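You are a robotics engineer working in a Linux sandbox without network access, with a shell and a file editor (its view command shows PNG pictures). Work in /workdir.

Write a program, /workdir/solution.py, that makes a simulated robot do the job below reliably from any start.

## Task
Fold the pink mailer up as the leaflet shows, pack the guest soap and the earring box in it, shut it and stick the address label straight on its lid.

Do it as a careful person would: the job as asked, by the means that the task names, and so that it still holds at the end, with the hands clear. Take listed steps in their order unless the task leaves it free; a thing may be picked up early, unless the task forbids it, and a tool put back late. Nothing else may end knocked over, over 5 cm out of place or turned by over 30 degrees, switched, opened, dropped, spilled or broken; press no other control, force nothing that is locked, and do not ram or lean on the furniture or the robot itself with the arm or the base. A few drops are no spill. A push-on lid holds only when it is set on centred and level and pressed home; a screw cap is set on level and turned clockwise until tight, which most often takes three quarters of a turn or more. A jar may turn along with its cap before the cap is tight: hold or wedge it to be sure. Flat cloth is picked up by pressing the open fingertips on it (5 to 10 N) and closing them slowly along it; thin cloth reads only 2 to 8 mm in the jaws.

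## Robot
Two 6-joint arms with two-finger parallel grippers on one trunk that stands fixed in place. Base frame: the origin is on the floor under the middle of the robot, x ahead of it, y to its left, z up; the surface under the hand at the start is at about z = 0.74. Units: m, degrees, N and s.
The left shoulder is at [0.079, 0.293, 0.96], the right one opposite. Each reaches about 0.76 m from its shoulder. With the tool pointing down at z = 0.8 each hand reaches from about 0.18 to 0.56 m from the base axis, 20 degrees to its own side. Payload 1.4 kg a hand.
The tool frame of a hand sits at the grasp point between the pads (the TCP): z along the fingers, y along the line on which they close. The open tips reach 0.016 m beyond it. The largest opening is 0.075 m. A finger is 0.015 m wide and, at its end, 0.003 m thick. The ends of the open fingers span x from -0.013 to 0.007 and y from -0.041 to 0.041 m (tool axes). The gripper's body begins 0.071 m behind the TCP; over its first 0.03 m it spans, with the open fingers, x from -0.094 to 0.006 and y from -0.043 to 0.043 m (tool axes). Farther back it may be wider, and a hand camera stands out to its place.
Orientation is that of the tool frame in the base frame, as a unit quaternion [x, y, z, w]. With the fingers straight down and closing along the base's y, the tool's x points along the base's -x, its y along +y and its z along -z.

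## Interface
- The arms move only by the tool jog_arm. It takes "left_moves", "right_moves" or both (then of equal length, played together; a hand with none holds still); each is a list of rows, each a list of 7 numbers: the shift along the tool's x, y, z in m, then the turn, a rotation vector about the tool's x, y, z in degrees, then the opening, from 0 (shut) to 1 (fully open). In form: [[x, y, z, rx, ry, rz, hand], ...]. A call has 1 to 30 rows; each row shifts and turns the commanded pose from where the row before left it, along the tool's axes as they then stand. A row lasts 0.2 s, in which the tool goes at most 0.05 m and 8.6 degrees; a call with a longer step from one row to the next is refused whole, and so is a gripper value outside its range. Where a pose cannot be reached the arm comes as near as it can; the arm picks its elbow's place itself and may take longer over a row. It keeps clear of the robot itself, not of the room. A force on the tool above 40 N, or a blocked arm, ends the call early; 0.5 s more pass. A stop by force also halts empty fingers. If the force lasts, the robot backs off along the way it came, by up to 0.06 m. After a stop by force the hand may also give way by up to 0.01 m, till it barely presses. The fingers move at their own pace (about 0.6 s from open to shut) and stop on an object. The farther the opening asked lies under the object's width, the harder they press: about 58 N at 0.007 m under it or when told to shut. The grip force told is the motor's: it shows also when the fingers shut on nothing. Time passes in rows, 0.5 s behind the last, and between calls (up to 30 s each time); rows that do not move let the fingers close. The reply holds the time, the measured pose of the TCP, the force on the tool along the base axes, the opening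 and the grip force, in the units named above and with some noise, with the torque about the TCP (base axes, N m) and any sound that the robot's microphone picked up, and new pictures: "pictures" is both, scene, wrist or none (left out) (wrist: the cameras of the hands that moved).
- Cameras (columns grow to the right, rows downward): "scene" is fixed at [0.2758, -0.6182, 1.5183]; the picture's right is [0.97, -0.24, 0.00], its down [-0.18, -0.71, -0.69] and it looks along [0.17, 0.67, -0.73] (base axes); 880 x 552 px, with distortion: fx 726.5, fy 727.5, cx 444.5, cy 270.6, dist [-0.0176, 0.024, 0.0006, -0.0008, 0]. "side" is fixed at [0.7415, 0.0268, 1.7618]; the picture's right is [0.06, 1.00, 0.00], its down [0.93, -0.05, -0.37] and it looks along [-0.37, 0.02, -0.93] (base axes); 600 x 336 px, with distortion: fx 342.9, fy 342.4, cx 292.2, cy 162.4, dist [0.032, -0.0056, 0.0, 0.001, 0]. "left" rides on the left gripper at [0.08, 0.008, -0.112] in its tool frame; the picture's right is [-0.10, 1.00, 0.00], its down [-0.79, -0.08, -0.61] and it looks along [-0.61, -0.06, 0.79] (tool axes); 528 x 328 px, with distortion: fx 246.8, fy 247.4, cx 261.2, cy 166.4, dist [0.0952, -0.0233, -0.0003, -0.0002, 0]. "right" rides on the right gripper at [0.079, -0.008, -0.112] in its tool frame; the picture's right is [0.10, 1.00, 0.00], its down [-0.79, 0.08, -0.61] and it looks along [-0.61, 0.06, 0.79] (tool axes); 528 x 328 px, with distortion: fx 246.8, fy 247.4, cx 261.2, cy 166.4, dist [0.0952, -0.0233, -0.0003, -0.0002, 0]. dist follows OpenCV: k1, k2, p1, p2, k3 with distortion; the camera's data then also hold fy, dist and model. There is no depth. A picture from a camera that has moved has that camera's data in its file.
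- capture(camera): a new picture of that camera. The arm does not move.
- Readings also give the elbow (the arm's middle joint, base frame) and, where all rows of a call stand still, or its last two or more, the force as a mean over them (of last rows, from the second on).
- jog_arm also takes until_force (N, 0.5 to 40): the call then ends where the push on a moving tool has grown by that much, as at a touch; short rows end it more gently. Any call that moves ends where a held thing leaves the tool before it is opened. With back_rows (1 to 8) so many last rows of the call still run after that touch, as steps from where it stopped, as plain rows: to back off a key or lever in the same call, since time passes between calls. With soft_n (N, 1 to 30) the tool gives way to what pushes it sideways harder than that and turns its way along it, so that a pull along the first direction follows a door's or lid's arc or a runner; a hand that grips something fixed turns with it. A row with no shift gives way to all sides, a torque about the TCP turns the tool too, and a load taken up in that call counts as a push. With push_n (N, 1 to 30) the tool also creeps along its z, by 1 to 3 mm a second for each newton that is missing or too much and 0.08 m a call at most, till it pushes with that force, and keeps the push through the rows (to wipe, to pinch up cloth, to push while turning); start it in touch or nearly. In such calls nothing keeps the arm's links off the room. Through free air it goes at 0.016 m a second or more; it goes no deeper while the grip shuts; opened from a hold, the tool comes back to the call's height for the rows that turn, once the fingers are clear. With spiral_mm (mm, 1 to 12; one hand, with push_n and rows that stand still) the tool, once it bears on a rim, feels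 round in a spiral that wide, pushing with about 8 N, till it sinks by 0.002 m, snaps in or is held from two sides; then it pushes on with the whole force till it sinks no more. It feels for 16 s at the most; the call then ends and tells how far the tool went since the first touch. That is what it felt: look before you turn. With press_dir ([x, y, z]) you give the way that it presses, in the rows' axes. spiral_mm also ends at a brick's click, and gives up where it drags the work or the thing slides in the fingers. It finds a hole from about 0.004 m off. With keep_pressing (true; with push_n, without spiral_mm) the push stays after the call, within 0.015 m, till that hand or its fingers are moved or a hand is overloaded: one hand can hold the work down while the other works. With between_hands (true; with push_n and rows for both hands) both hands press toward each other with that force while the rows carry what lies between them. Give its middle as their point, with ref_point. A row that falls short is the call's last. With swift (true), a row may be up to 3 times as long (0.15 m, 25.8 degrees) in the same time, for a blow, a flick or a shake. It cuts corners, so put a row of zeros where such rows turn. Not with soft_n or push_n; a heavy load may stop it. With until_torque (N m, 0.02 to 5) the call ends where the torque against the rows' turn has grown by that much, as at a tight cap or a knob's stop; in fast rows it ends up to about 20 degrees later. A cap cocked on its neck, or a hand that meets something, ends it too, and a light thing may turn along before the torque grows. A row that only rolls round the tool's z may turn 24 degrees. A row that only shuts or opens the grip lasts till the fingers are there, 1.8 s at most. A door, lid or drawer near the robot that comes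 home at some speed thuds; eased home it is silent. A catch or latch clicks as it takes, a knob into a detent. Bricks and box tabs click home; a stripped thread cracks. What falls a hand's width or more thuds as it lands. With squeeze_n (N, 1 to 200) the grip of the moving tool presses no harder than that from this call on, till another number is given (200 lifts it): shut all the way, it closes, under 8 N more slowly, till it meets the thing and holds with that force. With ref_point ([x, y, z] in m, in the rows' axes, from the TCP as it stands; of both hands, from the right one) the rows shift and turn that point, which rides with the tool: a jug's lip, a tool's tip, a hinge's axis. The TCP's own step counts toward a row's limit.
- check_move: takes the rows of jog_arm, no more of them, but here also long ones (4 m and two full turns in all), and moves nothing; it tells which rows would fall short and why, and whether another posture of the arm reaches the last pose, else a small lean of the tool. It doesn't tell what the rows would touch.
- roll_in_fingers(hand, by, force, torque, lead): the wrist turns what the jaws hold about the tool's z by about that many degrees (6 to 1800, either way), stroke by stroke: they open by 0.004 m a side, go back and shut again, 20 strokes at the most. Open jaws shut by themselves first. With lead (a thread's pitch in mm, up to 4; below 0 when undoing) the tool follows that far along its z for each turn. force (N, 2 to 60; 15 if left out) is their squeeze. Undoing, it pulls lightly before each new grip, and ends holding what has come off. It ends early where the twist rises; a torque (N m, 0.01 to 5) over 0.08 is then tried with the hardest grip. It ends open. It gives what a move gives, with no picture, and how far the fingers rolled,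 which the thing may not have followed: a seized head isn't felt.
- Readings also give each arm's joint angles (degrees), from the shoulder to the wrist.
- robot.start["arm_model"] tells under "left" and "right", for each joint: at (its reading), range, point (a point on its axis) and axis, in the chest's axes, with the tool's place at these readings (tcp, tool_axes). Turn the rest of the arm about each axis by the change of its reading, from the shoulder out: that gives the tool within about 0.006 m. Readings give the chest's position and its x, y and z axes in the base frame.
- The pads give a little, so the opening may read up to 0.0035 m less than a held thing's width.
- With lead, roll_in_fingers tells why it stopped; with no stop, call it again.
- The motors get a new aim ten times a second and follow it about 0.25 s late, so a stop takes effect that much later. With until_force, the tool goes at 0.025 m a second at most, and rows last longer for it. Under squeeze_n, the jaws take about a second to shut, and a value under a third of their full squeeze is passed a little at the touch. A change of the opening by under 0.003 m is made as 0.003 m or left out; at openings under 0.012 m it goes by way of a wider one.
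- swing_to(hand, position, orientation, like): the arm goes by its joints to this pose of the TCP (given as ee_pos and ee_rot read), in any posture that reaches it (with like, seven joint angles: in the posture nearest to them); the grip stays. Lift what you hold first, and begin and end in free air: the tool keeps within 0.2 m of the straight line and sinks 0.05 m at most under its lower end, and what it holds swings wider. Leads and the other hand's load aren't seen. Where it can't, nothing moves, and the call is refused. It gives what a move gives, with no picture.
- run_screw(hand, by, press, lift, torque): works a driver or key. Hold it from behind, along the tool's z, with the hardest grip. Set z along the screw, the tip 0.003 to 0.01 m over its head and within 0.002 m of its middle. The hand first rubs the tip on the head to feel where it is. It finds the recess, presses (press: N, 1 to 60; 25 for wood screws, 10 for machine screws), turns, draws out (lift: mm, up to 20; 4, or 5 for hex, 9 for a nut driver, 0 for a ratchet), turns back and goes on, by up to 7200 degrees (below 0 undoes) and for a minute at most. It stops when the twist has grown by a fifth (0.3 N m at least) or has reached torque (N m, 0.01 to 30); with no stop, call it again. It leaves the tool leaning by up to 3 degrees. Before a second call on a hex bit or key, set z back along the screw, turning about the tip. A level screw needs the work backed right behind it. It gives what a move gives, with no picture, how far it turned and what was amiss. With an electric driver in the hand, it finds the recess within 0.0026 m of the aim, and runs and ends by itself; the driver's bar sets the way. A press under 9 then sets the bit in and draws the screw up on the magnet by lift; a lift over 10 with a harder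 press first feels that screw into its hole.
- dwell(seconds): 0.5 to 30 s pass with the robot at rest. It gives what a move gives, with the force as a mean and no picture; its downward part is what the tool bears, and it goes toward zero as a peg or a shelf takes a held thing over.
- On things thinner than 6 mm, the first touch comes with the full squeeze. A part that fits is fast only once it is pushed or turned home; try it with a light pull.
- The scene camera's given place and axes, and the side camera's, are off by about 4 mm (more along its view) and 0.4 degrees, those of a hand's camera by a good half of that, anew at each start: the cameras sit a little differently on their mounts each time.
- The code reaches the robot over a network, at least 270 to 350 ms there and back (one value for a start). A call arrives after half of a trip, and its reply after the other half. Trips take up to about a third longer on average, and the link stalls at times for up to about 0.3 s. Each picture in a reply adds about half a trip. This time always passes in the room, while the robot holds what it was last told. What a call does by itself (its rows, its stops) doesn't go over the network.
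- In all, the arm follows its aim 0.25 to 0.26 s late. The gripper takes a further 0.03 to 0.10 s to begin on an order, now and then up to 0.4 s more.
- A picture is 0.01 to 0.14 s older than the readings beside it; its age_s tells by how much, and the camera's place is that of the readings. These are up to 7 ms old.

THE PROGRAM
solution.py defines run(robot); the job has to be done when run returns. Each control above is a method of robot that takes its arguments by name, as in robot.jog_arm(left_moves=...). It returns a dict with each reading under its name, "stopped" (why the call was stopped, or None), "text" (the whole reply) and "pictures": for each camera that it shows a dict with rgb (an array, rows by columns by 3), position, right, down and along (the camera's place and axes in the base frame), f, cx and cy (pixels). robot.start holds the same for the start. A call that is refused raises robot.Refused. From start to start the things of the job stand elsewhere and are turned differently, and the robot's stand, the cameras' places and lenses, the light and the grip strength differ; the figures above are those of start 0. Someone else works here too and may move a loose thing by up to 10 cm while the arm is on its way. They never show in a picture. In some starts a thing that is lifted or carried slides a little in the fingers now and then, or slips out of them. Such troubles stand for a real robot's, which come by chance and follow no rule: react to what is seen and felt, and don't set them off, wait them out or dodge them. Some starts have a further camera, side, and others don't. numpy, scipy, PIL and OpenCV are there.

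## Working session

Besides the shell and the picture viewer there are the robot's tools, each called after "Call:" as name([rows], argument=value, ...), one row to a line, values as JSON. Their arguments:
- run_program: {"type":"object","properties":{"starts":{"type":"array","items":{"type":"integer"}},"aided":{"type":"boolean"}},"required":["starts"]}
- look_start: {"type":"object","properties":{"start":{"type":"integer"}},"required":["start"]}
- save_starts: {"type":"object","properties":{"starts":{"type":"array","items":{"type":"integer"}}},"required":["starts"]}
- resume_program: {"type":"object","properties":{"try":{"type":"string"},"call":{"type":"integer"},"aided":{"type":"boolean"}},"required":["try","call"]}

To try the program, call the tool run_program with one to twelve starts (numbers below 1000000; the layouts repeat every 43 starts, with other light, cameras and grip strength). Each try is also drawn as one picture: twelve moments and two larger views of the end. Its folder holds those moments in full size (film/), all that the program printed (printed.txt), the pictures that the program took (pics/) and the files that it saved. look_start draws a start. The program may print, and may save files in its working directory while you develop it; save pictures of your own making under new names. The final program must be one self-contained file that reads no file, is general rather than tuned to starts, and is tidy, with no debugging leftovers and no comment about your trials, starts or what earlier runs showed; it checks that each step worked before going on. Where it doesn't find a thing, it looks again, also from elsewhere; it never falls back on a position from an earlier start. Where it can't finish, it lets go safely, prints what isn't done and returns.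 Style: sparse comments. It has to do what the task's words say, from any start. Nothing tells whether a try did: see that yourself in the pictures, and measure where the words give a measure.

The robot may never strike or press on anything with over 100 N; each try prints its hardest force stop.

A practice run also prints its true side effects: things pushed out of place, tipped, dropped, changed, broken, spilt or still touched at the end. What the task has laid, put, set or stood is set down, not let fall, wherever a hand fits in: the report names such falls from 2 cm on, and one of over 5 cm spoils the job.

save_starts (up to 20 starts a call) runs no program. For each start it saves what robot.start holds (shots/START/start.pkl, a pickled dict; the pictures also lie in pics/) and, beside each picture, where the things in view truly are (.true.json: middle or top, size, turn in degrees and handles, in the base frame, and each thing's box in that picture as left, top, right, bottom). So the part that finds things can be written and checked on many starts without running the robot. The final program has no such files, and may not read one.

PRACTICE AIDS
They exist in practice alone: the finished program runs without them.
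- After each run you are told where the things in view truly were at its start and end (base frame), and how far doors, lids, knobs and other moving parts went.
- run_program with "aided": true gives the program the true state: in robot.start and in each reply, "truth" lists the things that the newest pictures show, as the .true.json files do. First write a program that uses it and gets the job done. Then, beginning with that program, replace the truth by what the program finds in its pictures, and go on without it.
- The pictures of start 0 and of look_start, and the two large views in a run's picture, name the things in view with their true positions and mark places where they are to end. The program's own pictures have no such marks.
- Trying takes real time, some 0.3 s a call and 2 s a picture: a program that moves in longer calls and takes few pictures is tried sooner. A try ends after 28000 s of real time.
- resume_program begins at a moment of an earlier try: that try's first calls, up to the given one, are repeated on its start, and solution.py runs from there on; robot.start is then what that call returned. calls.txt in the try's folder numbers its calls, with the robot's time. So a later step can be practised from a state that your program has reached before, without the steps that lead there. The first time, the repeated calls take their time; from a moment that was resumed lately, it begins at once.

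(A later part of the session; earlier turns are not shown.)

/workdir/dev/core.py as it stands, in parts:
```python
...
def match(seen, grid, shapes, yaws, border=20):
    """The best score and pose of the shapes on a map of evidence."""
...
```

```bash
cd /workdir; for s in 135 138 141 169; do python3 dev/show.py 056_start$s 'roll_side|shut_on_side|stroke_side|open_on_side|trim_|first_side|raise_back|let_go' | cut -c1-200 | head -42; done
```

```text
== 056_start135

87 293s raise_back:518 l[-86 34 89] F[1 3 -3] w35 M(-6,-3,1) B=54 F=82 LBE=91 LFE=91 LW=33 RBE=90 RFE=93 RW=33
91 306s trim_front:533 l[-38 -52 48] F[-2 -4 2] w0 M(-7,1,1) B=92 F=89
96 316s roll_side:544 l[-194 19 58] F[-1 1 3] w0 M(-8,-0,0) B=89
97 320s roll_side:548 l[-84 22 62] F[-2 -2 4] w70 M(-8,-0,0) LI=12 LT=58 LW=90
98 324s roll_side:551 l[-77 29 33] F[-1 0 2] w35 M(-7,-0,0) LI=44 LT=99
101 329s first_side:614 r[91 23 35] F[0 1 20] w2 M(-6,-1,1) LI=60
102 332s shut_on_side:574 l[-86 22 27] F[-1 1 10] w17 M(-6,-1,1) LI=88 LT=80
103 334s stroke_side:580 l[-85 24 29] F[-2 0 1] w17 M(-6,-2,1) LI=90 LT=78
104 336s stroke_side:584 l[-88 23 24] F[-2 -5 18] w17 M(-6,-2,1) 
105 339s stroke_side:584 l[-88 23 18] F[0 -1 17] w18 M(-6,-2,1) LI=92
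106 341s stroke_side:586 l[-90 25 19] F[-1 -4 9] w8 M(-6,-2,1) LI=110 LT=70
107 344s open_on_side:591 l[-88 19 34] F[1 2 -3] w20 M(-6,-2,1) 
108 347s shut_on_side:574 l[-90 17 33] F[0 1 0] w9 M(-6,-2,1) 
109 349s stroke_side:580 l[-89 17 34] F[1 1 0] w9 M(-6,-2,1) 
110 351s stroke_side:584 l[-93 16 28] F[-1 -3 17] w12 M(-6,-2,1) LI=108 LT=72
111 354s stroke_side:584 l[-94 16 22] F[-2 -3 19] w12 M(-6,-2,1) LI=106 LT=74
112 356s stroke_side:586 l[-91 18 23] F[3 -2 12] w8 M(-6,-2,1) 
113 358s open_on_side:591 l[-88 18 33] F[-1 0 -3] w21 M(-6,-1,1) LI=104
114 362s shut_on_side:574 l[-90 16 32] F[2 2 0] w9 M(-6,-1,1) 
115 364s stroke_side:580 l[-90 17 33] F[0 1 0] w9 M(-6,-1,1) 
116 366s stroke_side:584 l[-90 15 29] F[-2 -5 15] w9 M(-6,-1,1) LT=76
117 368s stroke_side:584 l[-92 15 23] F[1 -1 15] w9 M(-6,-1,1) LI=102 LT=78
118 370s stroke_side:586 l[-91 16 24] F[0 -3 12] w8 M(-6,-1,1) 
119 374s let_go:606 r[88 5 107] F[0 1 -3] w30 M(-6,-1,1) B=83
122 378s roll_side:544 r[198 18 48] F[1 -2 3] w0 M(-4,-1,1) LBE=89
123 382s roll_side:548 r[83 22 62] F[2 -1 5] w70 M(-4,-1,1) RI=13 RT=58 RW=90
124 391s roll_side:551 r[79 27 31] F[1 0 3] w35 M(-4,-1,1) RI=62 RT=84
127 398s shut_on_side:574 r[92 21 26] F[-2 3 4] w8 M(-5,-1,0) RFE=90 RI=111 RT=69
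128 400s stroke_side:580 r[91 22 28] F[-1 1 1] w9 M(-5,-1,0) 
129 402s stroke_side:584 r[92 21 22] F[1 -1 13] w9 M(-5,-1,0) RI=101 RT=79
130 405s stroke_side:584 r[92 20 15] F[0 1 14] w9 M(-5,-1,0) !! heard: click 
131 407s stroke_side:586 r[93 22 17] F[-1 -2 8] w8 M(-5,-1,0) 
132 409s open_on_side:591 l[-87 18 25] F[-3 -2 2] w22 M(-5,-1,0) LFE=89 LI=100
133 412s shut_on_side:574 l[-89 16 23] F[2 4 6] w8 M(-5,-1,0) 
134 414s stroke_side:580 l[-90 19 25] F[0 -2 1] w9 M(-5,-1,0) 
135 416s stroke_side:584 l[-90 18 19] F[0 -2 11] w9 M(-5,-1,0) !! heard: click LT=82
136 419s stroke_side:584 l[-91 16 13] F[1 1 12] w9 M(-5,-1,0) 
137 421s stroke_side:586 l[-90 18 15] F[2 1 9] w8 M(-5,-1,0) 
141 426s let_go:606 l[-92 0 88] F[0 1 -3] w24 M(-7,-2,1) LI=97
142 430s let_go:606 r[89 6 92] F[0 1 -3] w24 M(-5,-3,1) 
== 056_start138

120 380s raise_back:518 l[-88 36 97] F[1 3 -2] w36 M(1,14,-1) B=54 F=81 LBE=90 LFE=90 LW=33 RBE=89 RFE=92 RW=33
124 392s trim_front:533 l[-35 -52 48] F[-3 -5 1] w0 M(1,14,-1) B=90 F=93
129 403s roll_side:544 l[-194 19 51] F[-1 0 3] w0 M(0,13,-1) B=88
130 407s roll_side:548 l[-80 24 60] F[-2 -1 2] w70 M(0,12,-1) LI=12 LT=65 LW=90
131 411s roll_side:551 l[-77 30 32] F[-2 -1 3] w34 M(1,14,-2) LI=75 LT=76
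134 416s first_side:614 r[90 20 33] F[1 3 16] w2 M(1,12,-0) LI=80 LT=84
135 418s shut_on_side:574 l[-89 22 25] F[3 3 8] w8 M(1,13,-0) LI=111 LT=69
136 420s stroke_side:580 l[-90 23 26] F[-3 -5 4] w9 M(1,13,-0) 
137 423s stroke_side:584 l[-89 22 21] F[-2 -3 17] w9 M(1,13,-0) 
138 425s stroke_side:584 l[-90 21 16] F[-2 -2 18] w9 M(1,13,-0) LI=108 LT=72
139 427s stroke_side:586 l[-89 23 17] F[-3 -7 14] w8 M(1,13,-1) 
140 430s open_on_side:591 l[-87 20 32] F[1 2 -3] w21 M(1,13,-1) LI=106
141 433s shut_on_side:574 l[-90 18 31] F[2 5 0] w9 M(1,13,-1) LI=108
142 435s stroke_side:580 l[-88 18 32] F[-1 -1 1] w9 M(1,13,-1) 
143 437s stroke_side:584 l[-89 15 26] F[-3 -5 17] w12 M(2,13,-1) LI=104 LT=76
144 440s stroke_side:584 l[-91 15 21] F[0 -2 18] w13 M(2,13,-1) 
145 442s stroke_side:586 l[-90 18 23] F[1 -2 14] w9 M(2,13,-1) 
146 444s open_on_side:591 l[-88 18 31] F[-1 1 -3] w21 M(2,13,-1) 
147 448s shut_on_side:574 l[-89 16 31] F[2 3 1] w9 M(1,13,-1) 
148 450s stroke_side:580 l[-90 18 32] F[-1 -1 0] w9 M(1,13,-1) 
149 452s stroke_side:584 l[-89 15 26] F[-1 -2 11] w9 M(1,13,-1) 
150 454s stroke_side:584 l[-90 14 20] F[1 1 11] w9 M(1,13,-1) 
151 456s stroke_side:586 l[-88 15 20] F[-2 -5 15] w9 M(1,13,-1) 
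152 459s let_go:606 r[89 6 106] F[1 0 -3] w30 M(1,13,-1) 
155 464s roll_side:544 r[199 19 49] F[0 0 2] w0 M(2,12,-1) B=82 F=91
156 468s roll_side:548 r[83 22 63] F[2 -2 4] w70 M(2,12,-1) RBE=91 RI=13 RT=56 RW=90
157 473s roll_side:551 r[77 27 33] F[4 -1 4] w35 M(1,13,-1) RI=61 RT=84
160 478s shut_on_side:574 r[90 22 28] F[-1 2 12] w8 M(2,13,-1) RFE=90 RI=111 RT=69
161 480s stroke_side:580 r[89 23 30] F[1 0 0] w9 M(2,13,-1) 
162 482s stroke_side:584 r[90 22 25] F[1 -3 17] w9 M(2,13,-1) !! heard: click RI=100 RT=80
163 485s stroke_side:584 r[92 21 17] F[-1 0 14] w9 M(2,13,-1) 
164 487s stroke_side:586 r[91 23 18] F[1 -4 9] w9 M(2,13,-1) 
165 489s open_on_side:591 l[-87 20 23] F[-1 -2 0] w21 M(2,13,-1) LI=102
166 492s shut_on_side:574 l[-90 19 21] F[2 -1 7] w9 M(2,14,-1) 
167 494s stroke_side:580 l[-90 21 23] F[0 -2 1] w9 M(2,14,-1) 
168 496s stroke_side:584 l[-90 19 18] F[1 -5 17] w9 M(2,14,-1) !! heard: click LT=80
169 498s stroke_side:584 l[-90 18 13] F[1 -3 18] w9 M(2,14,-1) 
170 500s stroke_side:586 l[-90 21 15] F[-2 -8 15] w9 M(2,14,-1) LI=100
173 505s let_go:606 l[-90 4 89] F[-1 1 -2] w24 M(1,13,-1) 
174 508s let_go:606 r[91 8 91] F[1 0 -3] w24 M(1,13,-1) 
== 056_start141

93 326s raise_back:518 l[-86 37 98] F[2 4 -2] w36 M(-5,4,1) B=54 F=81 LBE=90 LFE=92 LW=33 RBE=89 RFE=93 RW=33
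97 338s trim_front:533 l[-36 -49 52] F[-2 -4 2] w0 M(-3,8,1) B=91 F=91 L=-2
100 347s roll_side:544 l[-192 21 62] F[-1 0 3] w0 M(-3,5,0) 
101 351s roll_side:548 l[-82 26 65] F[-2 -1 3] w70 M(-3,5,1) LI=13 LT=52 LW=90
102 355s roll_side:551 l[-74 31 36] F[2 3 2] w35 M(-2,4,1) LI=43 LT=99
105 360s first_side:614 r[88 24 35] F[0 5 14] w2 M(-3,8,-0) LI=59
106 363s shut_on_side:574 l[-86 24 30] F[3 5 5] w9 M(-2,4,2) LFE=90 LI=111 LT=69
107 365s stroke_side:580 l[-86 25 31] F[-1 1 -1] w9 M(-2,3,2) 
108 367s stroke_side:584 l[-88 24 26] F[-1 -1 13] w9 M(-2,3,2) 
109 369s stroke_side:584 l[-88 23 19] F[1 2 12] w9 M(-2,3,2) 
110 371s stroke_side:586 l[-88 26 20] F[0 -3 7] w8 M(-2,4,2) 
111 375s open_on_side:591 l[-82 23 39] F[2 2 0] w21 M(-2,4,2) LI=92
112 378s shut_on_side:574 l[-87 21 38] F[1 2 2] w9 M(-2,4,2) LI=111
113 380s stroke_side:580 l[-87 21 39] F[2 3 0] w9 M(-2,4,2) 
114 383s stroke_side:584 l[-91 19 34] F[0 -3 17] w12 M(-2,4,2) 
115 385s stroke_side:584 l[-91 19 27] F[-1 -1 17] w12 M(-2,4,2) LI=109 LT=71
116 387s stroke_side:586 l[-89 22 28] F[0 -8 14] w8 M(-3,4,1) 
117 390s open_on_side:591 l[-86 22 36] F[-1 0 -3] w21 M(-3,5,1) 
118 394s shut_on_side:574 l[-89 20 36] F[4 3 0] w9 M(-3,5,1) LI=111 LT=69
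119 396s stroke_side:580 l[-88 20 37] F[2 4 -2] w9 M(-3,5,1) 
120 398s stroke_side:584 l[-89 18 32] F[-1 -2 10] w9 M(-3,4,1) 
121 400s stroke_side:584 l[-90 17 25] F[1 2 10] w9 M(-3,4,1) LI=108 LT=73
122 402s stroke_side:586 l[-88 18 26] F[1 0 10] w9 M(-3,4,1) 
123 405s let_go:606 r[85 4 105] F[0 1 -3] w30 M(-3,4,1) 
126 410s roll_side:544 r[196 20 48] F[1 -1 4] w0 M(-2,5,1) B=82
127 415s roll_side:548 r[80 22 62] F[3 -1 4] w70 M(-2,5,1) RBE=91 RI=13 RT=58 RW=90
128 418s roll_side:551 r[75 27 31] F[3 -2 3] w33 M(-3,5,1) RI=72 RT=78
131 424s shut_on_side:574 r[89 21 25] F[-3 4 6] w8 M(-3,4,1) LI=106 RFE=90 RI=112 RT=68
132 426s stroke_side:580 r[88 22 27] F[3 -1 3] w9 M(-3,4,1) 
133 429s stroke_side:584 r[89 22 22] F[0 -1 14] w9 M(-3,4,1) RI=108 RT=72
134 431s stroke_side:584 r[89 20 15] F[0 1 14] w9 M(-3,4,1) 
135 433s stroke_side:586 r[89 22 16] F[3 -6 12] w8 M(-3,4,1) RI=106 RT=74
136 436s open_on_side:591 r[86 18 34] F[0 1 -3] w21 M(-3,4,1) 
137 440s shut_on_side:574 r[89 18 33] F[-1 0 0] w9 M(-3,4,1) 
138 442s stroke_side:580 r[89 18 34] F[1 0 0] w9 M(-3,4,1) RI=108
139 444s stroke_side:584 r[90 15 29] F[4 -5 21] w11 M(-3,5,1) 
140 446s stroke_side:584 r[90 15 22] F[2 -2 17] w12 M(-3,5,1) RI=106
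141 448s stroke_side:586 r[89 17 23] F[0 -1 10] w8 M(-3,5,1) RI=108 RT=72
142 451s open_on_side:591 r[84 19 34] F[0 1 -4] w21 M(-3,5,1) RBE=89 RI=100 RT=65
143 454s shut_on_side:574 r[89 18 33] F[-3 3 0] w9 M(-3,5,1) RI=111 RT=69
== 056_start169

132 414s raise_back:518 l[-85 32 95] F[2 4 -2] w36 M(2,15,-1) B=55 F=82 LBE=91 LFE=91 LW=33 RBE=88 RFE=93 RW=34
136 426s trim_front:533 l[-36 -51 48] F[-1 -3 2] w0 M(0,21,-1,t1) B=92 F=88
141 437s roll_side:544 l[-193 20 55] F[-1 0 3] w0 M(-1,18,-0) B=90
142 442s roll_side:548 l[-82 22 60] F[-3 -3 5] w70 M(-1,18,-0) LI=13 LT=61 LW=90
143 445s roll_side:551 l[-78 29 31] F[0 -1 3] w36 M(0,18,-0) LI=45 LT=99
146 450s first_side:614 r[89 23 34] F[-2 4 17] w2 M(-0,18,1) LI=60
147 453s shut_on_side:574 l[-86 25 27] F[-2 0 9] w17 M(-0,18,1) LI=89 LT=79
148 455s stroke_side:580 l[-86 27 29] F[-1 1 2] w17 M(-0,18,1) LI=91
149 457s stroke_side:584 l[-87 25 25] F[-1 -5 21] w17 M(-0,18,1) LT=77
150 459s stroke_side:584 l[-87 26 19] F[-1 -4 21] w17 M(-0,18,1) LI=93
151 461s stroke_side:586 l[-89 28 21] F[-3 -6 12] w8 M(1,18,1) LI=111 LT=69
152 464s open_on_side:591 l[-86 19 33] F[1 4 -3] w21 M(1,19,1) LI=109
153 468s shut_on_side:574 l[-90 17 32] F[2 3 0] w9 M(1,18,1) LI=111
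154 470s stroke_side:580 l[-91 19 33] F[0 1 -1] w9 M(1,19,1) 
155 472s stroke_side:584 l[-90 15 27] F[-4 -5 17] w12 M(1,19,-0) LI=107 LT=73
156 474s stroke_side:584 l[-92 15 22] F[-3 -7 24] w12 M(1,19,-0) LI=104 LT=76
157 476s stroke_side:586 l[-91 19 26] F[1 -5 14] w8 M(1,19,-0) 
158 479s open_on_side:591 l[-88 18 32] F[0 1 -4] w21 M(1,19,-0) 
159 483s shut_on_side:574 l[-91 16 31] F[2 3 -1] w9 M(1,19,-0) 
160 485s stroke_side:580 l[-91 18 32] F[1 1 0] w9 M(1,19,-0) 
161 487s stroke_side:584 l[-91 15 28] F[0 -3 18] w9 M(1,19,-0) 
162 489s stroke_side:584 l[-92 13 22] F[-3 -12 30] w9 M(1,19,-0) 
163 491s stroke_side:586 l[-91 16 27] F[-2 -9 22] w9 M(1,19,-0) 
164 494s let_go:606 r[89 5 107] F[1 0 -3] w30 M(1,19,-0) 
167 499s roll_side:544 r[198 17 48] F[2 -1 4] w0 M(3,17,-1) B=82
168 503s roll_side:548 r[80 23 62] F[2 -1 4] w70 M(3,17,-1) RBE=91 RI=13 RT=58 RW=90
169 507s roll_side:551 r[78 27 31] F[1 1 3] w35 M(3,18,-1) RI=63 RT=83
172 513s shut_on_side:574 r[89 21 24] F[-1 1 7] w8 M(1,18,-1) LT=78 RFE=90 RI=111 RT=69
173 515s stroke_side:580 r[90 23 27] F[0 1 0] w9 M(1,18,-1) 
174 518s stroke_side:584 r[90 21 22] F[1 -3 16] w9 M(1,18,-1) LI=102 RI=102 RT=79
175 520s stroke_side:584 r[91 21 16] F[-1 -1 17] w9 M(1,18,-1) !! heard: click RI=100
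176 522s stroke_side:586 r[91 23 18] F[-1 -3 11] w8 M(1,19,-1) 
177 525s open_on_side:591 l[-88 20 24] F[-3 -2 2] w21 M(1,19,-1) LBE=89 LFE=89
178 527s shut_on_side:574 l[-89 19 22] F[1 2 9] w8 M(1,19,-1) 
179 530s stroke_side:580 l[-91 20 24] F[-1 -2 2] w9 M(1,19,-1) 
180 532s stroke_side:584 l[-90 19 20] F[-1 -5 16] w9 M(1,19,-1) !! heard: click LI=99 LT=82
181 534s stroke_side:584 l[-90 18 13] F[-1 -1 17] w9 M(1,19,-1) 
182 536s stroke_side:586 l[-90 20 15] F[-1 -5 11] w8 M(1,19,-1) 
185 540s let_go:606 l[-90 4 88] F[-1 1 -3] w24 M(0,19,-0) LI=97
186 543s let_go:606 r[89 7 91] F[1 0 -3] w24 M(1,19,-0) 
```

```bash
cd /workdir; cat /tmp/latch.py; ls runs | cut -d_ -f1 | uniq -c | tail -5; cat > /tmp/lat2.py <<'E'
import sys,glob,re
for d in sorted(glob.glob('/workdir/runs/05[456]_*')):
    cur={}; out=[]; mx={'L':0,'R':0}
    for l in open(d+'/log.txt'):
        cur.update({k:int(v) for k,v in re.findall(r' ([A-Za-z]{1,3})=(-?\d+)',l)})
        m=re.match(r'(\d+) \d+s (\w+):(\d+) ([lr])\[([^\]]*)\] F\[([^\]]*)\] w([\d.]+)',l)
        for s in 'LR': mx[s]=max(mx[s],cur.get(s+'T',0))
        if m and m[2] in('shut_on_side','stroke_side','lock_side','pinch_side'):
            s=m[4].upper(); p=[round(float(x)) for x in m[5].split()]
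            out.append((s,f"{m[2][:2]}{m[3][-1]} x{abs(p[0])}z{p[2]} w{float(m[7]):.0f} T{cur.get(s+'T')}"+('!' if 'click' in l else ''),f"{s} F{cur.get('F')} B{cur.get('B')} mx{mx[s]} W{cur.get(s+'W')} e{cur.get(s+'FE')}/{cur.get(s+'BE')}"))
    last=None; line=''
    print('==',d[-12:])
    k=0;n=0
    for s,a,h in out:
        if s!=last:
            n+=1
            if n>3: break
            if line: print(line)
            line=h+': '; last=s; k=0
        k+=1
        if k<=5: line+=a+' | '
        elif '!' in a: line+=f'..{k}: '+a
    if line: print(line)
E
python3 /tmp/lat2.py | cut -c1-210
```

```text
import sys,glob,pickle,re
for d in sorted(glob.glob(f'/workdir/runs/{sys.argv[1]}*')):
    L=[l for l in open(d+'/log.txt')]; cur={}; print(d[-12:])
    for l in L:
        cur.update(re.findall(r' ([A-Za-z]{1,3})=(-?\d+)',l)); m=re.match(r'(\d+) \d+s (roll_side|shut_on_side|stroke_side|trim_back):(\d+) ([lr])\[([^\]]*)\] F\[([^\]]*)\] w(\S+)',l)
        if m:
            h=m.group(4).upper(); p=[round(float(x)) for x in m.group(5).split()]
            print(' ',m.group(1),m.group(2)[:6]+m.group(3),h,p,m.group(6).split(),'w'+m.group(7),'F',cur['F'],'B',cur['B'],'W',cur[h+'W'],'T',cur[h+'T'],'I',cur[h+'I'],'FE',cur[h+'FE'],'BE',cur[h+'BE'],'CLICK' if 'click' in l else '')
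      1 053
     12 054
     12 055
     12 056
      1 zz
== /054_start43
L F81 B86 mx82 W90 e90/90: sh4 x91z23 w9 T70 | st3 x91z26 w10 T70 | st7 x91z19 w9 T71 | st7 x91z13 w9 T72 | st9 x90z14 w8 T72 | ..9: st7 x90z20 w11 T80!
R F88 B90 mx98 W90 e90/90: sh4 x87z27 w8 T70 | st3 x87z29 w9 T70 | st7 x88z25 w9 T81! | st7 x89z18 w10 T81 | st9 x89z20 w8 T81 | 
== /054_start44
== /054_start46
== /054_start47
L F83 B86 mx91 W90 e90/90: sh4 x89z28 w8 T69 | st3 x89z30 w9 T69 | st7 x92z24 w10 T81! | st7 x92z17 w10 T81 | st9 x92z18 w8 T81 | 
R F89 B90 mx99 W90 e92/90: sh4 x84z28 w16 T78 | st3 x85z30 w16 T78 | st7 x87z26 w16 T76 | st7 x87z21 w16 T76 | st9 x89z23 w9 T69 | ..8: st7 x90z32 w12 T80!
== /054_start51
== /054_start56
L F82 B86 mx90 W90 e90/90: sh4 x88z28 w8 T69 | st3 x87z29 w9 T69 | st7 x88z24 w9 T81! | st7 x88z18 w9 T81 | st9 x88z20 w9 T81 | 
R F89 B90 mx98 W90 e90/90: sh4 x89z27 w9 T70 | st3 x88z29 w9 T70 | st7 x90z24 w9 T81! | st7 x92z18 w9 T82 | st9 x91z19 w9 T82 | 
== /054_start61
L F84 B86 mx95 W90 e90/90: sh4 x89z27 w8 T70 | st3 x88z30 w9 T70 | st7 x89z26 w9 T80! | st7 x91z17 w9 T80 | st9 x91z18 w8 T80 | 
R F89 B90 mx99 W90 e90/90: sh4 x86z28 w8 T70 | st3 x87z30 w9 T70 | st7 x86z24 w9 T80! | st7 x87z18 w9 T81 | st9 x85z20 w8 T81 | 
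== /054_start63
L F82 B86 mx90 W90 e90/90: sh4 x86z28 w8 T69 | st3 x87z30 w9 T69 | st7 x88z25 w9 T80! | st7 x88z19 w9 T80 | st9 x88z21 w8 T81 | 
R F89 B90 mx99 W90 e90/90: sh4 x85z29 w18 T84 | st3 x85z32 w18 T83 | st7 x87z28 w18 T82 | st7 x88z23 w18 T81 | st9 x89z26 w8 T72 | ..6: sh4 x89z34 w9 T80!
== /054_start64
== /054_start68
L F81 B86 mx74 W90 e90/90: sh4 x88z25 w8 T68 | st3 x88z27 w9 T68 | st7 x88z23 w9 T68 | st7 x89z16 w9 T71 | st9 x87z17 w8 T72 | 
R F82 B85 mx87 W90 e90/90: sh4 x89z27 w8 T68 | st3 x89z29 w9 T68 | st7 x90z23 w9 T80! | st7 x90z17 w9 T80 | st9 x90z19 w8 T80 | 
L F82 B85 mx74 W90 e90/90: sh4 x88z26 w8 T67 | st3 x89z28 w9 T67 | st7 x88z21 w9 T68 | st7 x89z15 w9 T70 | st9 x88z16 w8 T71 | 
== /054_start69
== /054_start76
== 055_start101
L F93 B87 mx90 W90 e90/90: sh5 x88z26 w8 T69 | st4 x89z28 w9 T69 | st8 x89z23 w9 T81! | st8 x89z16 w9 T81 | st0 x87z17 w8 T81 | 
R F91 B90 mx99 W90 e90/90: sh5 x86z27 w8 T70 | st4 x86z30 w9 T70 | st8 x86z23 w9 T81! | st8 x86z17 w9 T81 | st0 x85z19 w8 T81 | 
== 055_start105
L F93 B87 mx85 W90 e90/90: sh5 x90z26 w8 T69 | st4 x90z28 w9 T69 | st8 x90z23 w9 T80! | st8 x91z17 w9 T80 | st0 x91z19 w8 T80 | 
R F91 B91 mx99 W90 e92/90: sh5 x84z28 w17 T80 | st4 x84z30 w17 T80 | st8 x86z26 w17 T79 | st8 x86z19 w18 T77 | st0 x88z20 w8 T71 | ..9: st8 x92z24 w12 T80!
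== 055_start107
L F92 B87 mx88 W90 e90/90: sh5 x91z27 w8 T69 | st4 x90z28 w9 T69 | st8 x92z23 w9 T81! | st8 x92z16 w9 T81 | st0 x93z17 w8 T81 | 
R F91 B90 mx99 W90 e93/90: sh5 x82z30 w16 T79 | st4 x83z32 w16 T79 | st8 x84z28 w16 T78 | st8 x85z21 w17 T77 | st0 x85z23 w8 T70 | ..8: st8 x89z32 w12 T80!
== 055_start112
== 055_start116
== 055_start119
L F93 B86 mx88 W90 e90/90: sh5 x87z26 w8 T69 | st4 x87z27 w9 T69 | st8 x88z23 w9 T80! | st8 x89z15 w9 T80 | st0 x88z16 w9 T80 | 
R F91 B90 mx99 W90 e90/90: sh5 x87z27 w9 T69 | st4 x87z29 w9 T69 | st8 x89z23 w9 T81! | st8 x90z17 w9 T81 | st0 x88z18 w9 T82 | 
== 055_start122
== /055_start87
L F91 B88 mx99 W90 e90/90: sh5 x87z25 w8 T70 | st4 x87z27 w9 T70 | st8 x87z22 w9 T72 | st8 x87z14 w9 T74 | st0 x85z16 w8 T75 | ..8: st8 x86z25 w11 T81!
== /055_start89
L F93 B87 mx82 W90 e90/90: sh5 x90z24 w8 T71 | st4 x90z25 w9 T71 | st8 x90z21 w9 T72 | st8 x90z14 w9 T80! | st0 x90z16 w9 T80 | 
R F91 B89 mx99 W90 e90/90: sh5 x87z26 w8 T69 | st4 x88z29 w9 T69 | st8 x87z24 w9 T78 | st8 x89z16 w9 T81! | st0 x89z18 w9 T81 | 
== /055_start93
== /055_start94
== /055_start96
L F93 B87 mx94 W90 e90/90: sh5 x89z27 w8 T69 | st4 x89z29 w9 T69 | st8 x89z23 w9 T70 | st8 x89z15 w9 T72 | st0 x88z17 w8 T73 | ..15: st0 x89z26 w8 T80!
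R F91 B90 mx99 W90 e90/90: sh5 x87z27 w8 T68 | st4 x87z29 w9 T68 | st8 x88z23 w9 T81! | st8 x88z16 w9 T81 | st0 x86z17 w8 T81 | 
== 056_start131
L F77 B88 mx66 W90 e90/90: sh4 x89z29 w8 T61 | st0 x88z31 w9 T61 | st4 x90z27 w9 T61 | st4 x90z21 w9 T61 | st6 x91z23 w8 T61 | 
R F79 B91 mx72 W90 e90/90: sh4 x89z26 w8 T66 | st0 x88z28 w9 T66 | st4 x91z24 w9 T66 | st4 x91z18 w9 T66 | st6 x91z19 w8 T66 | 
L F79 B91 mx66 W90 e90/90: sh4 x89z25 w8 T58 | st0 x90z26 w8 T58 | st4 x90z23 w9 T60 | st4 x90z17 w9 T62 | st6 x89z18 w8 T62 | 
== 056_start134
L F80 B88 mx78 W90 e90/90: sh4 x88z26 w8 T68 | st0 x89z28 w9 T68 | st4 x88z23 w9 T68 | st4 x88z16 w9 T69 | st6 x87z17 w8 T69 | 
R F81 B81 mx80 W90 e90/90: sh4 x88z26 w8 T68 | st0 x88z28 w9 T68 | st4 x88z25 w9 T71 | st4 x89z17 w9 T71 | st6 x88z18 w8 T72 | 
L F81 B81 mx78 W90 e90/90: sh4 x89z29 w8 T68 | st0 x88z30 w9 T68 | st4 x89z23 w9 T72 | st4 x88z17 w9 T72 | st6 x88z19 w8 T72 | 
== 056_start135
L F89 B89 mx99 W90 e90/90: sh4 x86z27 w17 T80 | st0 x85z29 w17 T78 | st4 x88z24 w17 T78 | st4 x88z18 w18 T77 | st6 x90z19 w8 T70 | 
R F88 B82 mx85 W90 e90/90: sh4 x92z26 w8 T69 | st0 x91z28 w9 T69 | st4 x92z22 w9 T79 | st4 x92z15 w9 T80! | st6 x93z17 w8 T80 | 
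L F88 B82 mx99 W90 e90/90: sh4 x89z23 w8 T79 | st0 x90z25 w9 T79 | st4 x90z19 w9 T82! | st4 x91z13 w9 T82 | st6 x90z15 w8 T82 | 
== 056_start138
L F93 B88 mx84 W90 e90/90: sh4 x89z25 w8 T69 | st0 x90z26 w9 T69 | st4 x89z21 w9 T70 | st4 x90z16 w9 T72 | st6 x89z17 w8 T73 | 
R F91 B82 mx86 W90 e90/90: sh4 x90z28 w8 T69 | st0 x89z30 w9 T69 | st4 x90z25 w9 T80! | st4 x92z17 w9 T80 | st6 x91z18 w9 T80 | 
L F91 B82 mx84 W90 e90/90: sh4 x90z21 w9 T77 | st0 x90z23 w9 T77 | st4 x90z18 w9 T80! | st4 x90z13 w9 T80 | st6 x90z15 w9 T80 | 
== 056_start141
L F91 B91 mx99 W90 e90/90: sh4 x86z30 w9 T69 | st0 x86z31 w9 T69 | st4 x88z26 w9 T69 | st4 x88z19 w9 T70 | st6 x88z20 w8 T70 | 
R F91 B82 mx81 W90 e90/90: sh4 x89z25 w8 T68 | st0 x88z27 w9 T68 | st4 x89z22 w9 T72 | st4 x89z15 w9 T73 | st6 x89z16 w8 T74 | 
L F91 B82 mx99 W90 e90/90: sh4 x88z26 w8 T74 | st0 x87z27 w9 T74 | st4 x88z23 w9 T76 | st4 x89z16 w9 T78 | st6 x88z17 w8 T79 | ..8: st4 x90z30 w12 T80!
== 056_start143
== 056_start146
L F83 B88 mx90 W90 e90/90: sh4 x88z25 w9 T69 | st0 x90z27 w9 T69 | st4 x89z22 w9 T69 | st4 x92z17 w9 T70 | st6 x91z23 w9 T70 | 
R F82 B82 mx83 W90 e90/90: sh4 x89z26 w8 T70 | st0 x88z28 w9 T70 | st4 x89z24 w9 T77 | st4 x91z17 w9 T78 | st6 x89z18 w8 T79 | ..8: st4 x92z31 w12 T80!
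L F82 B82 mx90 W90 e90/90: sh4 x89z22 w8 T74 | st0 x89z23 w9 T74 | st4 x89z19 w9 T81! | st4 x89z13 w9 T81 | st6 x87z15 w8 T81 | 
== 056_start151
L F77 B86 mx66 W90 e90/90: sh4 x88z27 w8 T60 | st0 x88z29 w9 T60 | st4 x89z23 w9 T60 | st4 x90z17 w9 T60 | st6 x89z18 w8 T60 | 
R F79 B91 mx74 W90 e90/90: sh4 x88z23 w8 T68 | st0 x88z25 w9 T67 | st4 x89z21 w9 T66 | st4 x90z14 w9 T66 | st6 x90z15 w8 T66 | 
L F79 B91 mx66 W90 e90/90: sh4 x90z26 w8 T58 | st0 x89z27 w9 T60 | st4 x90z22 w9 T61 | st4 x91z16 w9 T62 | st6 x90z18 w8 T62 | 
== 056_start156
L F77 B90 mx66 W90 e90/90: sh4 x89z29 w8 T60 | st0 x88z31 w9 T60 | st4 x89z25 w9 T60 | st4 x89z18 w9 T61 | st6 x88z20 w8 T60 | 
R F80 B91 mx75 W90 e90/90: sh4 x88z24 w8 T67 | st0 x88z26 w9 T67 | st4 x88z23 w9 T67 | st4 x88z14 w9 T67 | st6 x87z16 w8 T67 | 
L F80 B91 mx66 W90 e90/90: sh4 x90z26 w8 T58 | st0 x90z28 w9 T60 | st4 x90z23 w9 T61 | st4 x91z16 w9 T61 | st6 x89z18 w8 T61 | 
== 056_start158
L F77 B88 mx64 W90 e90/90: sh4 x90z26 w8 T62 | st0 x90z28 w9 T61 | st4 x90z22 w9 T61 | st4 x90z16 w9 T61 | st6 x90z17 w8 T61 | 
R F80 B91 mx76 W90 e90/90: sh4 x90z26 w8 T68 | st0 x90z28 w9 T68 | st4 x90z22 w9 T68 | st4 x91z13 w9 T67 | st6 x90z15 w8 T67 | 
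L F80 B91 mx64 W90 e90/90: sh4 x89z28 w8 T59 | st0 x89z29 w9 T60 | st4 x88z22 w9 T61 | st4 x89z15 w9 T62 | st6 x88z17 w8 T62 | 
== 056_start164
== 056_start169
L F88 B90 mx99 W90 e90/90: sh4 x86z27 w17 T79 | st0 x86z29 w17 T78 | st4 x87z25 w17 T77 | st4 x87z19 w17 T76 | st6 x89z21 w8 T69 | 
R F88 B82 mx85 W90 e90/90: sh4 x89z24 w8 T69 | st0 x90z27 w9 T69 | st4 x90z22 w9 T79 | st4 x91z16 w9 T80! | st6 x91z18 w8 T80 | 
L F88 B82 mx99 W90 e90/90: sh4 x89z22 w8 T78 | st0 x91z24 w9 T78 | st4 x90z20 w9 T82! | st4 x90z13 w9 T82 | st6 x90z15 w8 T83 | 
```

```bash
cd /workdir; ex(){ sed -n '/def trim_back/,/def walled/p' $1; }; diff <(ex dev/job_ctx16.py) <(ex dev/job.py) | head -120; sed -n '/^def panels\|^def make_panels\|def mirrored/,/^NAMES/p' dev/core.py | head -50
```

```text
8,9c8,9
<             self.run(stroke.wait(1), pictures="wrist")
<             self.locate()
---
>             self.angles["back"] += np.clip(lack, -6, 12)
>             self.watch(stroke.wait(1))
13,23c13,26
<         first, lean = self.take_back_ear(OTHER[hand], 0, (34, 31), 0)
<         self.haul(first, self.work)
<         angle = 56 - lean
<         self.turn_back(first, angle)
<         self.run(first, pictures="wrist")
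<         self.locate()
<         second, _ = self.take_back_ear(hand, angle, (38, 27), 4)
<         self.run(first.to(gap=36).wait(1).by(vec(0, -12, 50), step=25), pictures="wrist")
<         self.turn_back(second, 91 - angle)
<         self.run(second.to(force=-14 * Z, rows=2), self.aside(OTHER[hand]), pictures="wrist")
<         self.locate()
---
>         angle = self.angles["back"] * (self.angles["back"] > 28)
>         first, lean = self.take_back_ear(OTHER[hand], angle, (34, 31), 0)
>         if not angle:
>             self.haul(self.work, first)
>         turn = max(0, 56 - lean - angle)
>         self.turn_back(first, turn)
>         self.angles.update(base=0, back=angle + turn)
>         self.watch(first, unsure=["back"])
>         second, _ = self.take_back_ear(hand, self.angles["back"], (38, 27), 4)
>         self.haul(self.place_for(*ROLLING), first.rebase(True), second)
>         self.run(first.to(gap=36).wait(1).by(vec(0, -12, 50), step=25))
>         self.turn_back(second, 91 - self.angles["back"])
>         self.angles["back"] = 86
>         self.watch(second.to(force=-14 * Z, rows=2), self.aside(OTHER[hand]), unsure=["back", "lid"])
26,30c29,30
<             self.run(second.to(force=-16 * Z, rows=2), pictures="wrist")
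<             self.locate()
<         self.haul(second.rebase(), self.place_for(*ROLLING), 3)
<         self.run(second.rebase().to(force=-16 * Z, rows=2).wait(1), pictures="wrist")
<         self.locate()
---
>             self.angles["back"] = 86
>         self.watch(second.to(force=-16 * Z, rows=2).wait(1))
38,40c38,39
<             self.run(stroke.to((s * 40, -53, 46), force=force * Y, step=7).wait(2), pictures="wrist")
<             self.run(stroke.to((s * 40, -80, 52), step=10).by(vec(s * 40, 0, 50), step=25), pictures="wrist")
<             self.locate()
---
>             self.run(stroke.to((s * 40, -53, 46), force=force * Y, step=7).wait(2))
>             self.watch(stroke.to((s * 40, -80, 52), step=10).by(vec(s * 40, 0, 50), step=25))
48c47
<         low, self.clicks = max(self.angles[hand + " wall"] - 9, 4), 0
---
>         low, self.clicks = np.clip(self.angles[hand + " wall"] - 9, 4, 40), 0
50c49
<         self.run(stroke.to(crease.arc(low, 112)), pictures="wrist")
---
>         self.run(stroke.to(crease.arc(low, 112)))
54c53
<         self.run(stroke.to(crease.point(24, 92), gap=70).to(crease.point(40, 78), crease.tilted(R, 40), 70), pictures="wrist")
---
>         self.run(stroke.to(crease.point(24, 92), gap=70).to(crease.point(40, 78), crease.tilted(R, 40), 70))
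57,58c56,60
<         self.run(stroke, pictures="wrist", squeeze_n=200)
<         self.run(stroke.to(crease.point(21, 21) - 4 * Y, upright(Y, 44), 25, rows=2).wait(1), pictures="wrist")
---
>         self.run(stroke, squeeze_n=200)
>         self.angles.update(zip(side_creases(hand), (89, 84, 94)))
>         self.watch(stroke.to(crease.point(21, 21) - 4 * Y, upright(Y, 44), 25, rows=2).wait(1), unsure=[hand + " wall"])
>         if self.angles[hand + " wall"] < 72 and not self.clicks:
>             raise Trouble("a side wall did not come up")
61a64,75
>     def side_bend(self, hand):
>         return sum(self.angles[name] for name in side_creases(hand))
> 
>     def astride_side(self, hand):
>         """Sets the fingers astride a side, rolling it first unless it already hangs in the box."""
>         if self.angles[hand + " wall"] < 60 or self.side_bend(hand) < 215:
>             return self.roll_side(hand)
>         s, self.clicks = SIDE[hand], 0
>         stroke = Stroke(self, hand, upright(Y, 44), gap=62).arrive((s * 90, 0, 85), 125)
>         self.run(stroke.to((s * 90, 14, 45)).to((s * 88, 14, 21), gap=25).wait(1))
>         return stroke
> 
65,69c79,80
<         self.run(stroke.to(force=-force * Z, rows=2).wait(2), squeeze_n=squeeze, pictures="wrist")
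<         return self.clicked()
< 
<     def clicked(self):
<         return self.clicks > 0
---
>         self.run(stroke.to(force=-force * Z, rows=2).wait(2), squeeze_n=squeeze)
>         return self.clicks
78c89
<             self.run(stroke.wait(1), pictures="wrist")
---
>             self.run(stroke.wait(1))
80,81c91,92
<         self.run(stroke.to(force=-10 * Z, rows=2).wait(2), squeeze_n=200, pictures="wrist")
<         return self.clicked()
---
>         self.run(stroke.to(force=-10 * Z, rows=2).wait(2), squeeze_n=200)
>         return self.clicks
85c96
<         self.run(stroke.wait(1), pictures="wrist")
---
>         self.run(stroke.wait(1))
89,90c100
<         if self.shut_on_side(stroke, 200, 10) or self.stroke_side(stroke, 10, 0):
<             return True
---
>         locked = self.shut_on_side(stroke, 200, 10) or stroke.hand in self.locked or self.stroke_side(stroke, 10, 0)
92,96c102,107
<             self.open_on_side(stroke, 32)
<             self.shut_on_side(stroke, squeeze)
<             if self.stroke_side(stroke, squeeze, roll):
<                 return True
<         return False
---
>             if not locked:
>                 self.open_on_side(stroke, 32)
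def make_panels():
    def mirrored(half):
        return half + [(-x, y) for x, y in half[::-1] if x]

    def strip(a, b, ya, yb):
        return [(a, -ya), (b, -yb), (b, yb), (a, ya)]

    panels = {
        "base": (None, (0, 51.5), -X, strip(-93.3, 93.3, 51.5, 51.5)),
        "front": ("base", (0, -51.5), -X, mirrored(
            [(0, -102), (7, -105), (10, -112), (90, -112), (90, -51.5)])),
        "back": (None, (0, 51.5), X, mirrored([(90, 51.5), (90, 112.4)])),
        "lid": ("back", (0, 112.4), X, mirrored([(82.1, 112.4), (82.1, 212.1)])),
        "tuck": ("lid", (0, 212.1), X, mirrored([(79, 212.1), (79, 250), (74, 262), (62, 267)])),
    }
    ear = [(90, 54), (135, 54), (139, 58), (139, 94), (114, 109), (90, 110)]
    wing = [(82.1, 113), (100, 118), (120, 133), (135, 158), (135, 188), (82.1, 205)]
    for hand, s in SIDE.items():
        for name, parent, x, shape in (
                ("front ear", "front", 90, [(a, -b) for a, b in ear[::-1]]),
                ("back ear", "back", 90, ear),
                ("wing", "lid", 82.1, wing),
                ("wall", "base", 93.3, strip(93.3, 154.3, 52, 52)),
                ("top", hand + " wall", 154.3, strip(154.3, 161.1, 50, 50)),
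                ("inner", hand + " top", 161.1, strip(161.1, 221, 48, 46))):
            panels[f"{hand} {name}"] = (parent, (s * x, 0), -s * Y, [(s * a, b) for a, b in shape[::s]])
    return panels


PANELS = make_panels()


def panel_poses(angles):
    """Each panel's pose. The angles of base and back wall count from the table, the others from their parent."""
    T = {}
    for name, (parent, point, axis, _) in PANELS.items():
        T[name] = T.get(parent, np.eye(4)) @ about(vec(*point, CARD / 2), axis * angles.get(name, 0.0))
    return T


def panel_rim(shape, step=4.0, trim=3.0):
    P = np.c_[shape, np.full(len(shape), CARD)]
    rim = []
    for a, b in zip(P, np.roll(P, -1, 0)):
        t = unit(b - a)
        rim += [(a + t * s, t, np.cross(t, Z)) for s in np.arange(trim, np.linalg.norm(b - a) - trim + 1, step)]
    return np.array(rim)


def blank_outline():
```

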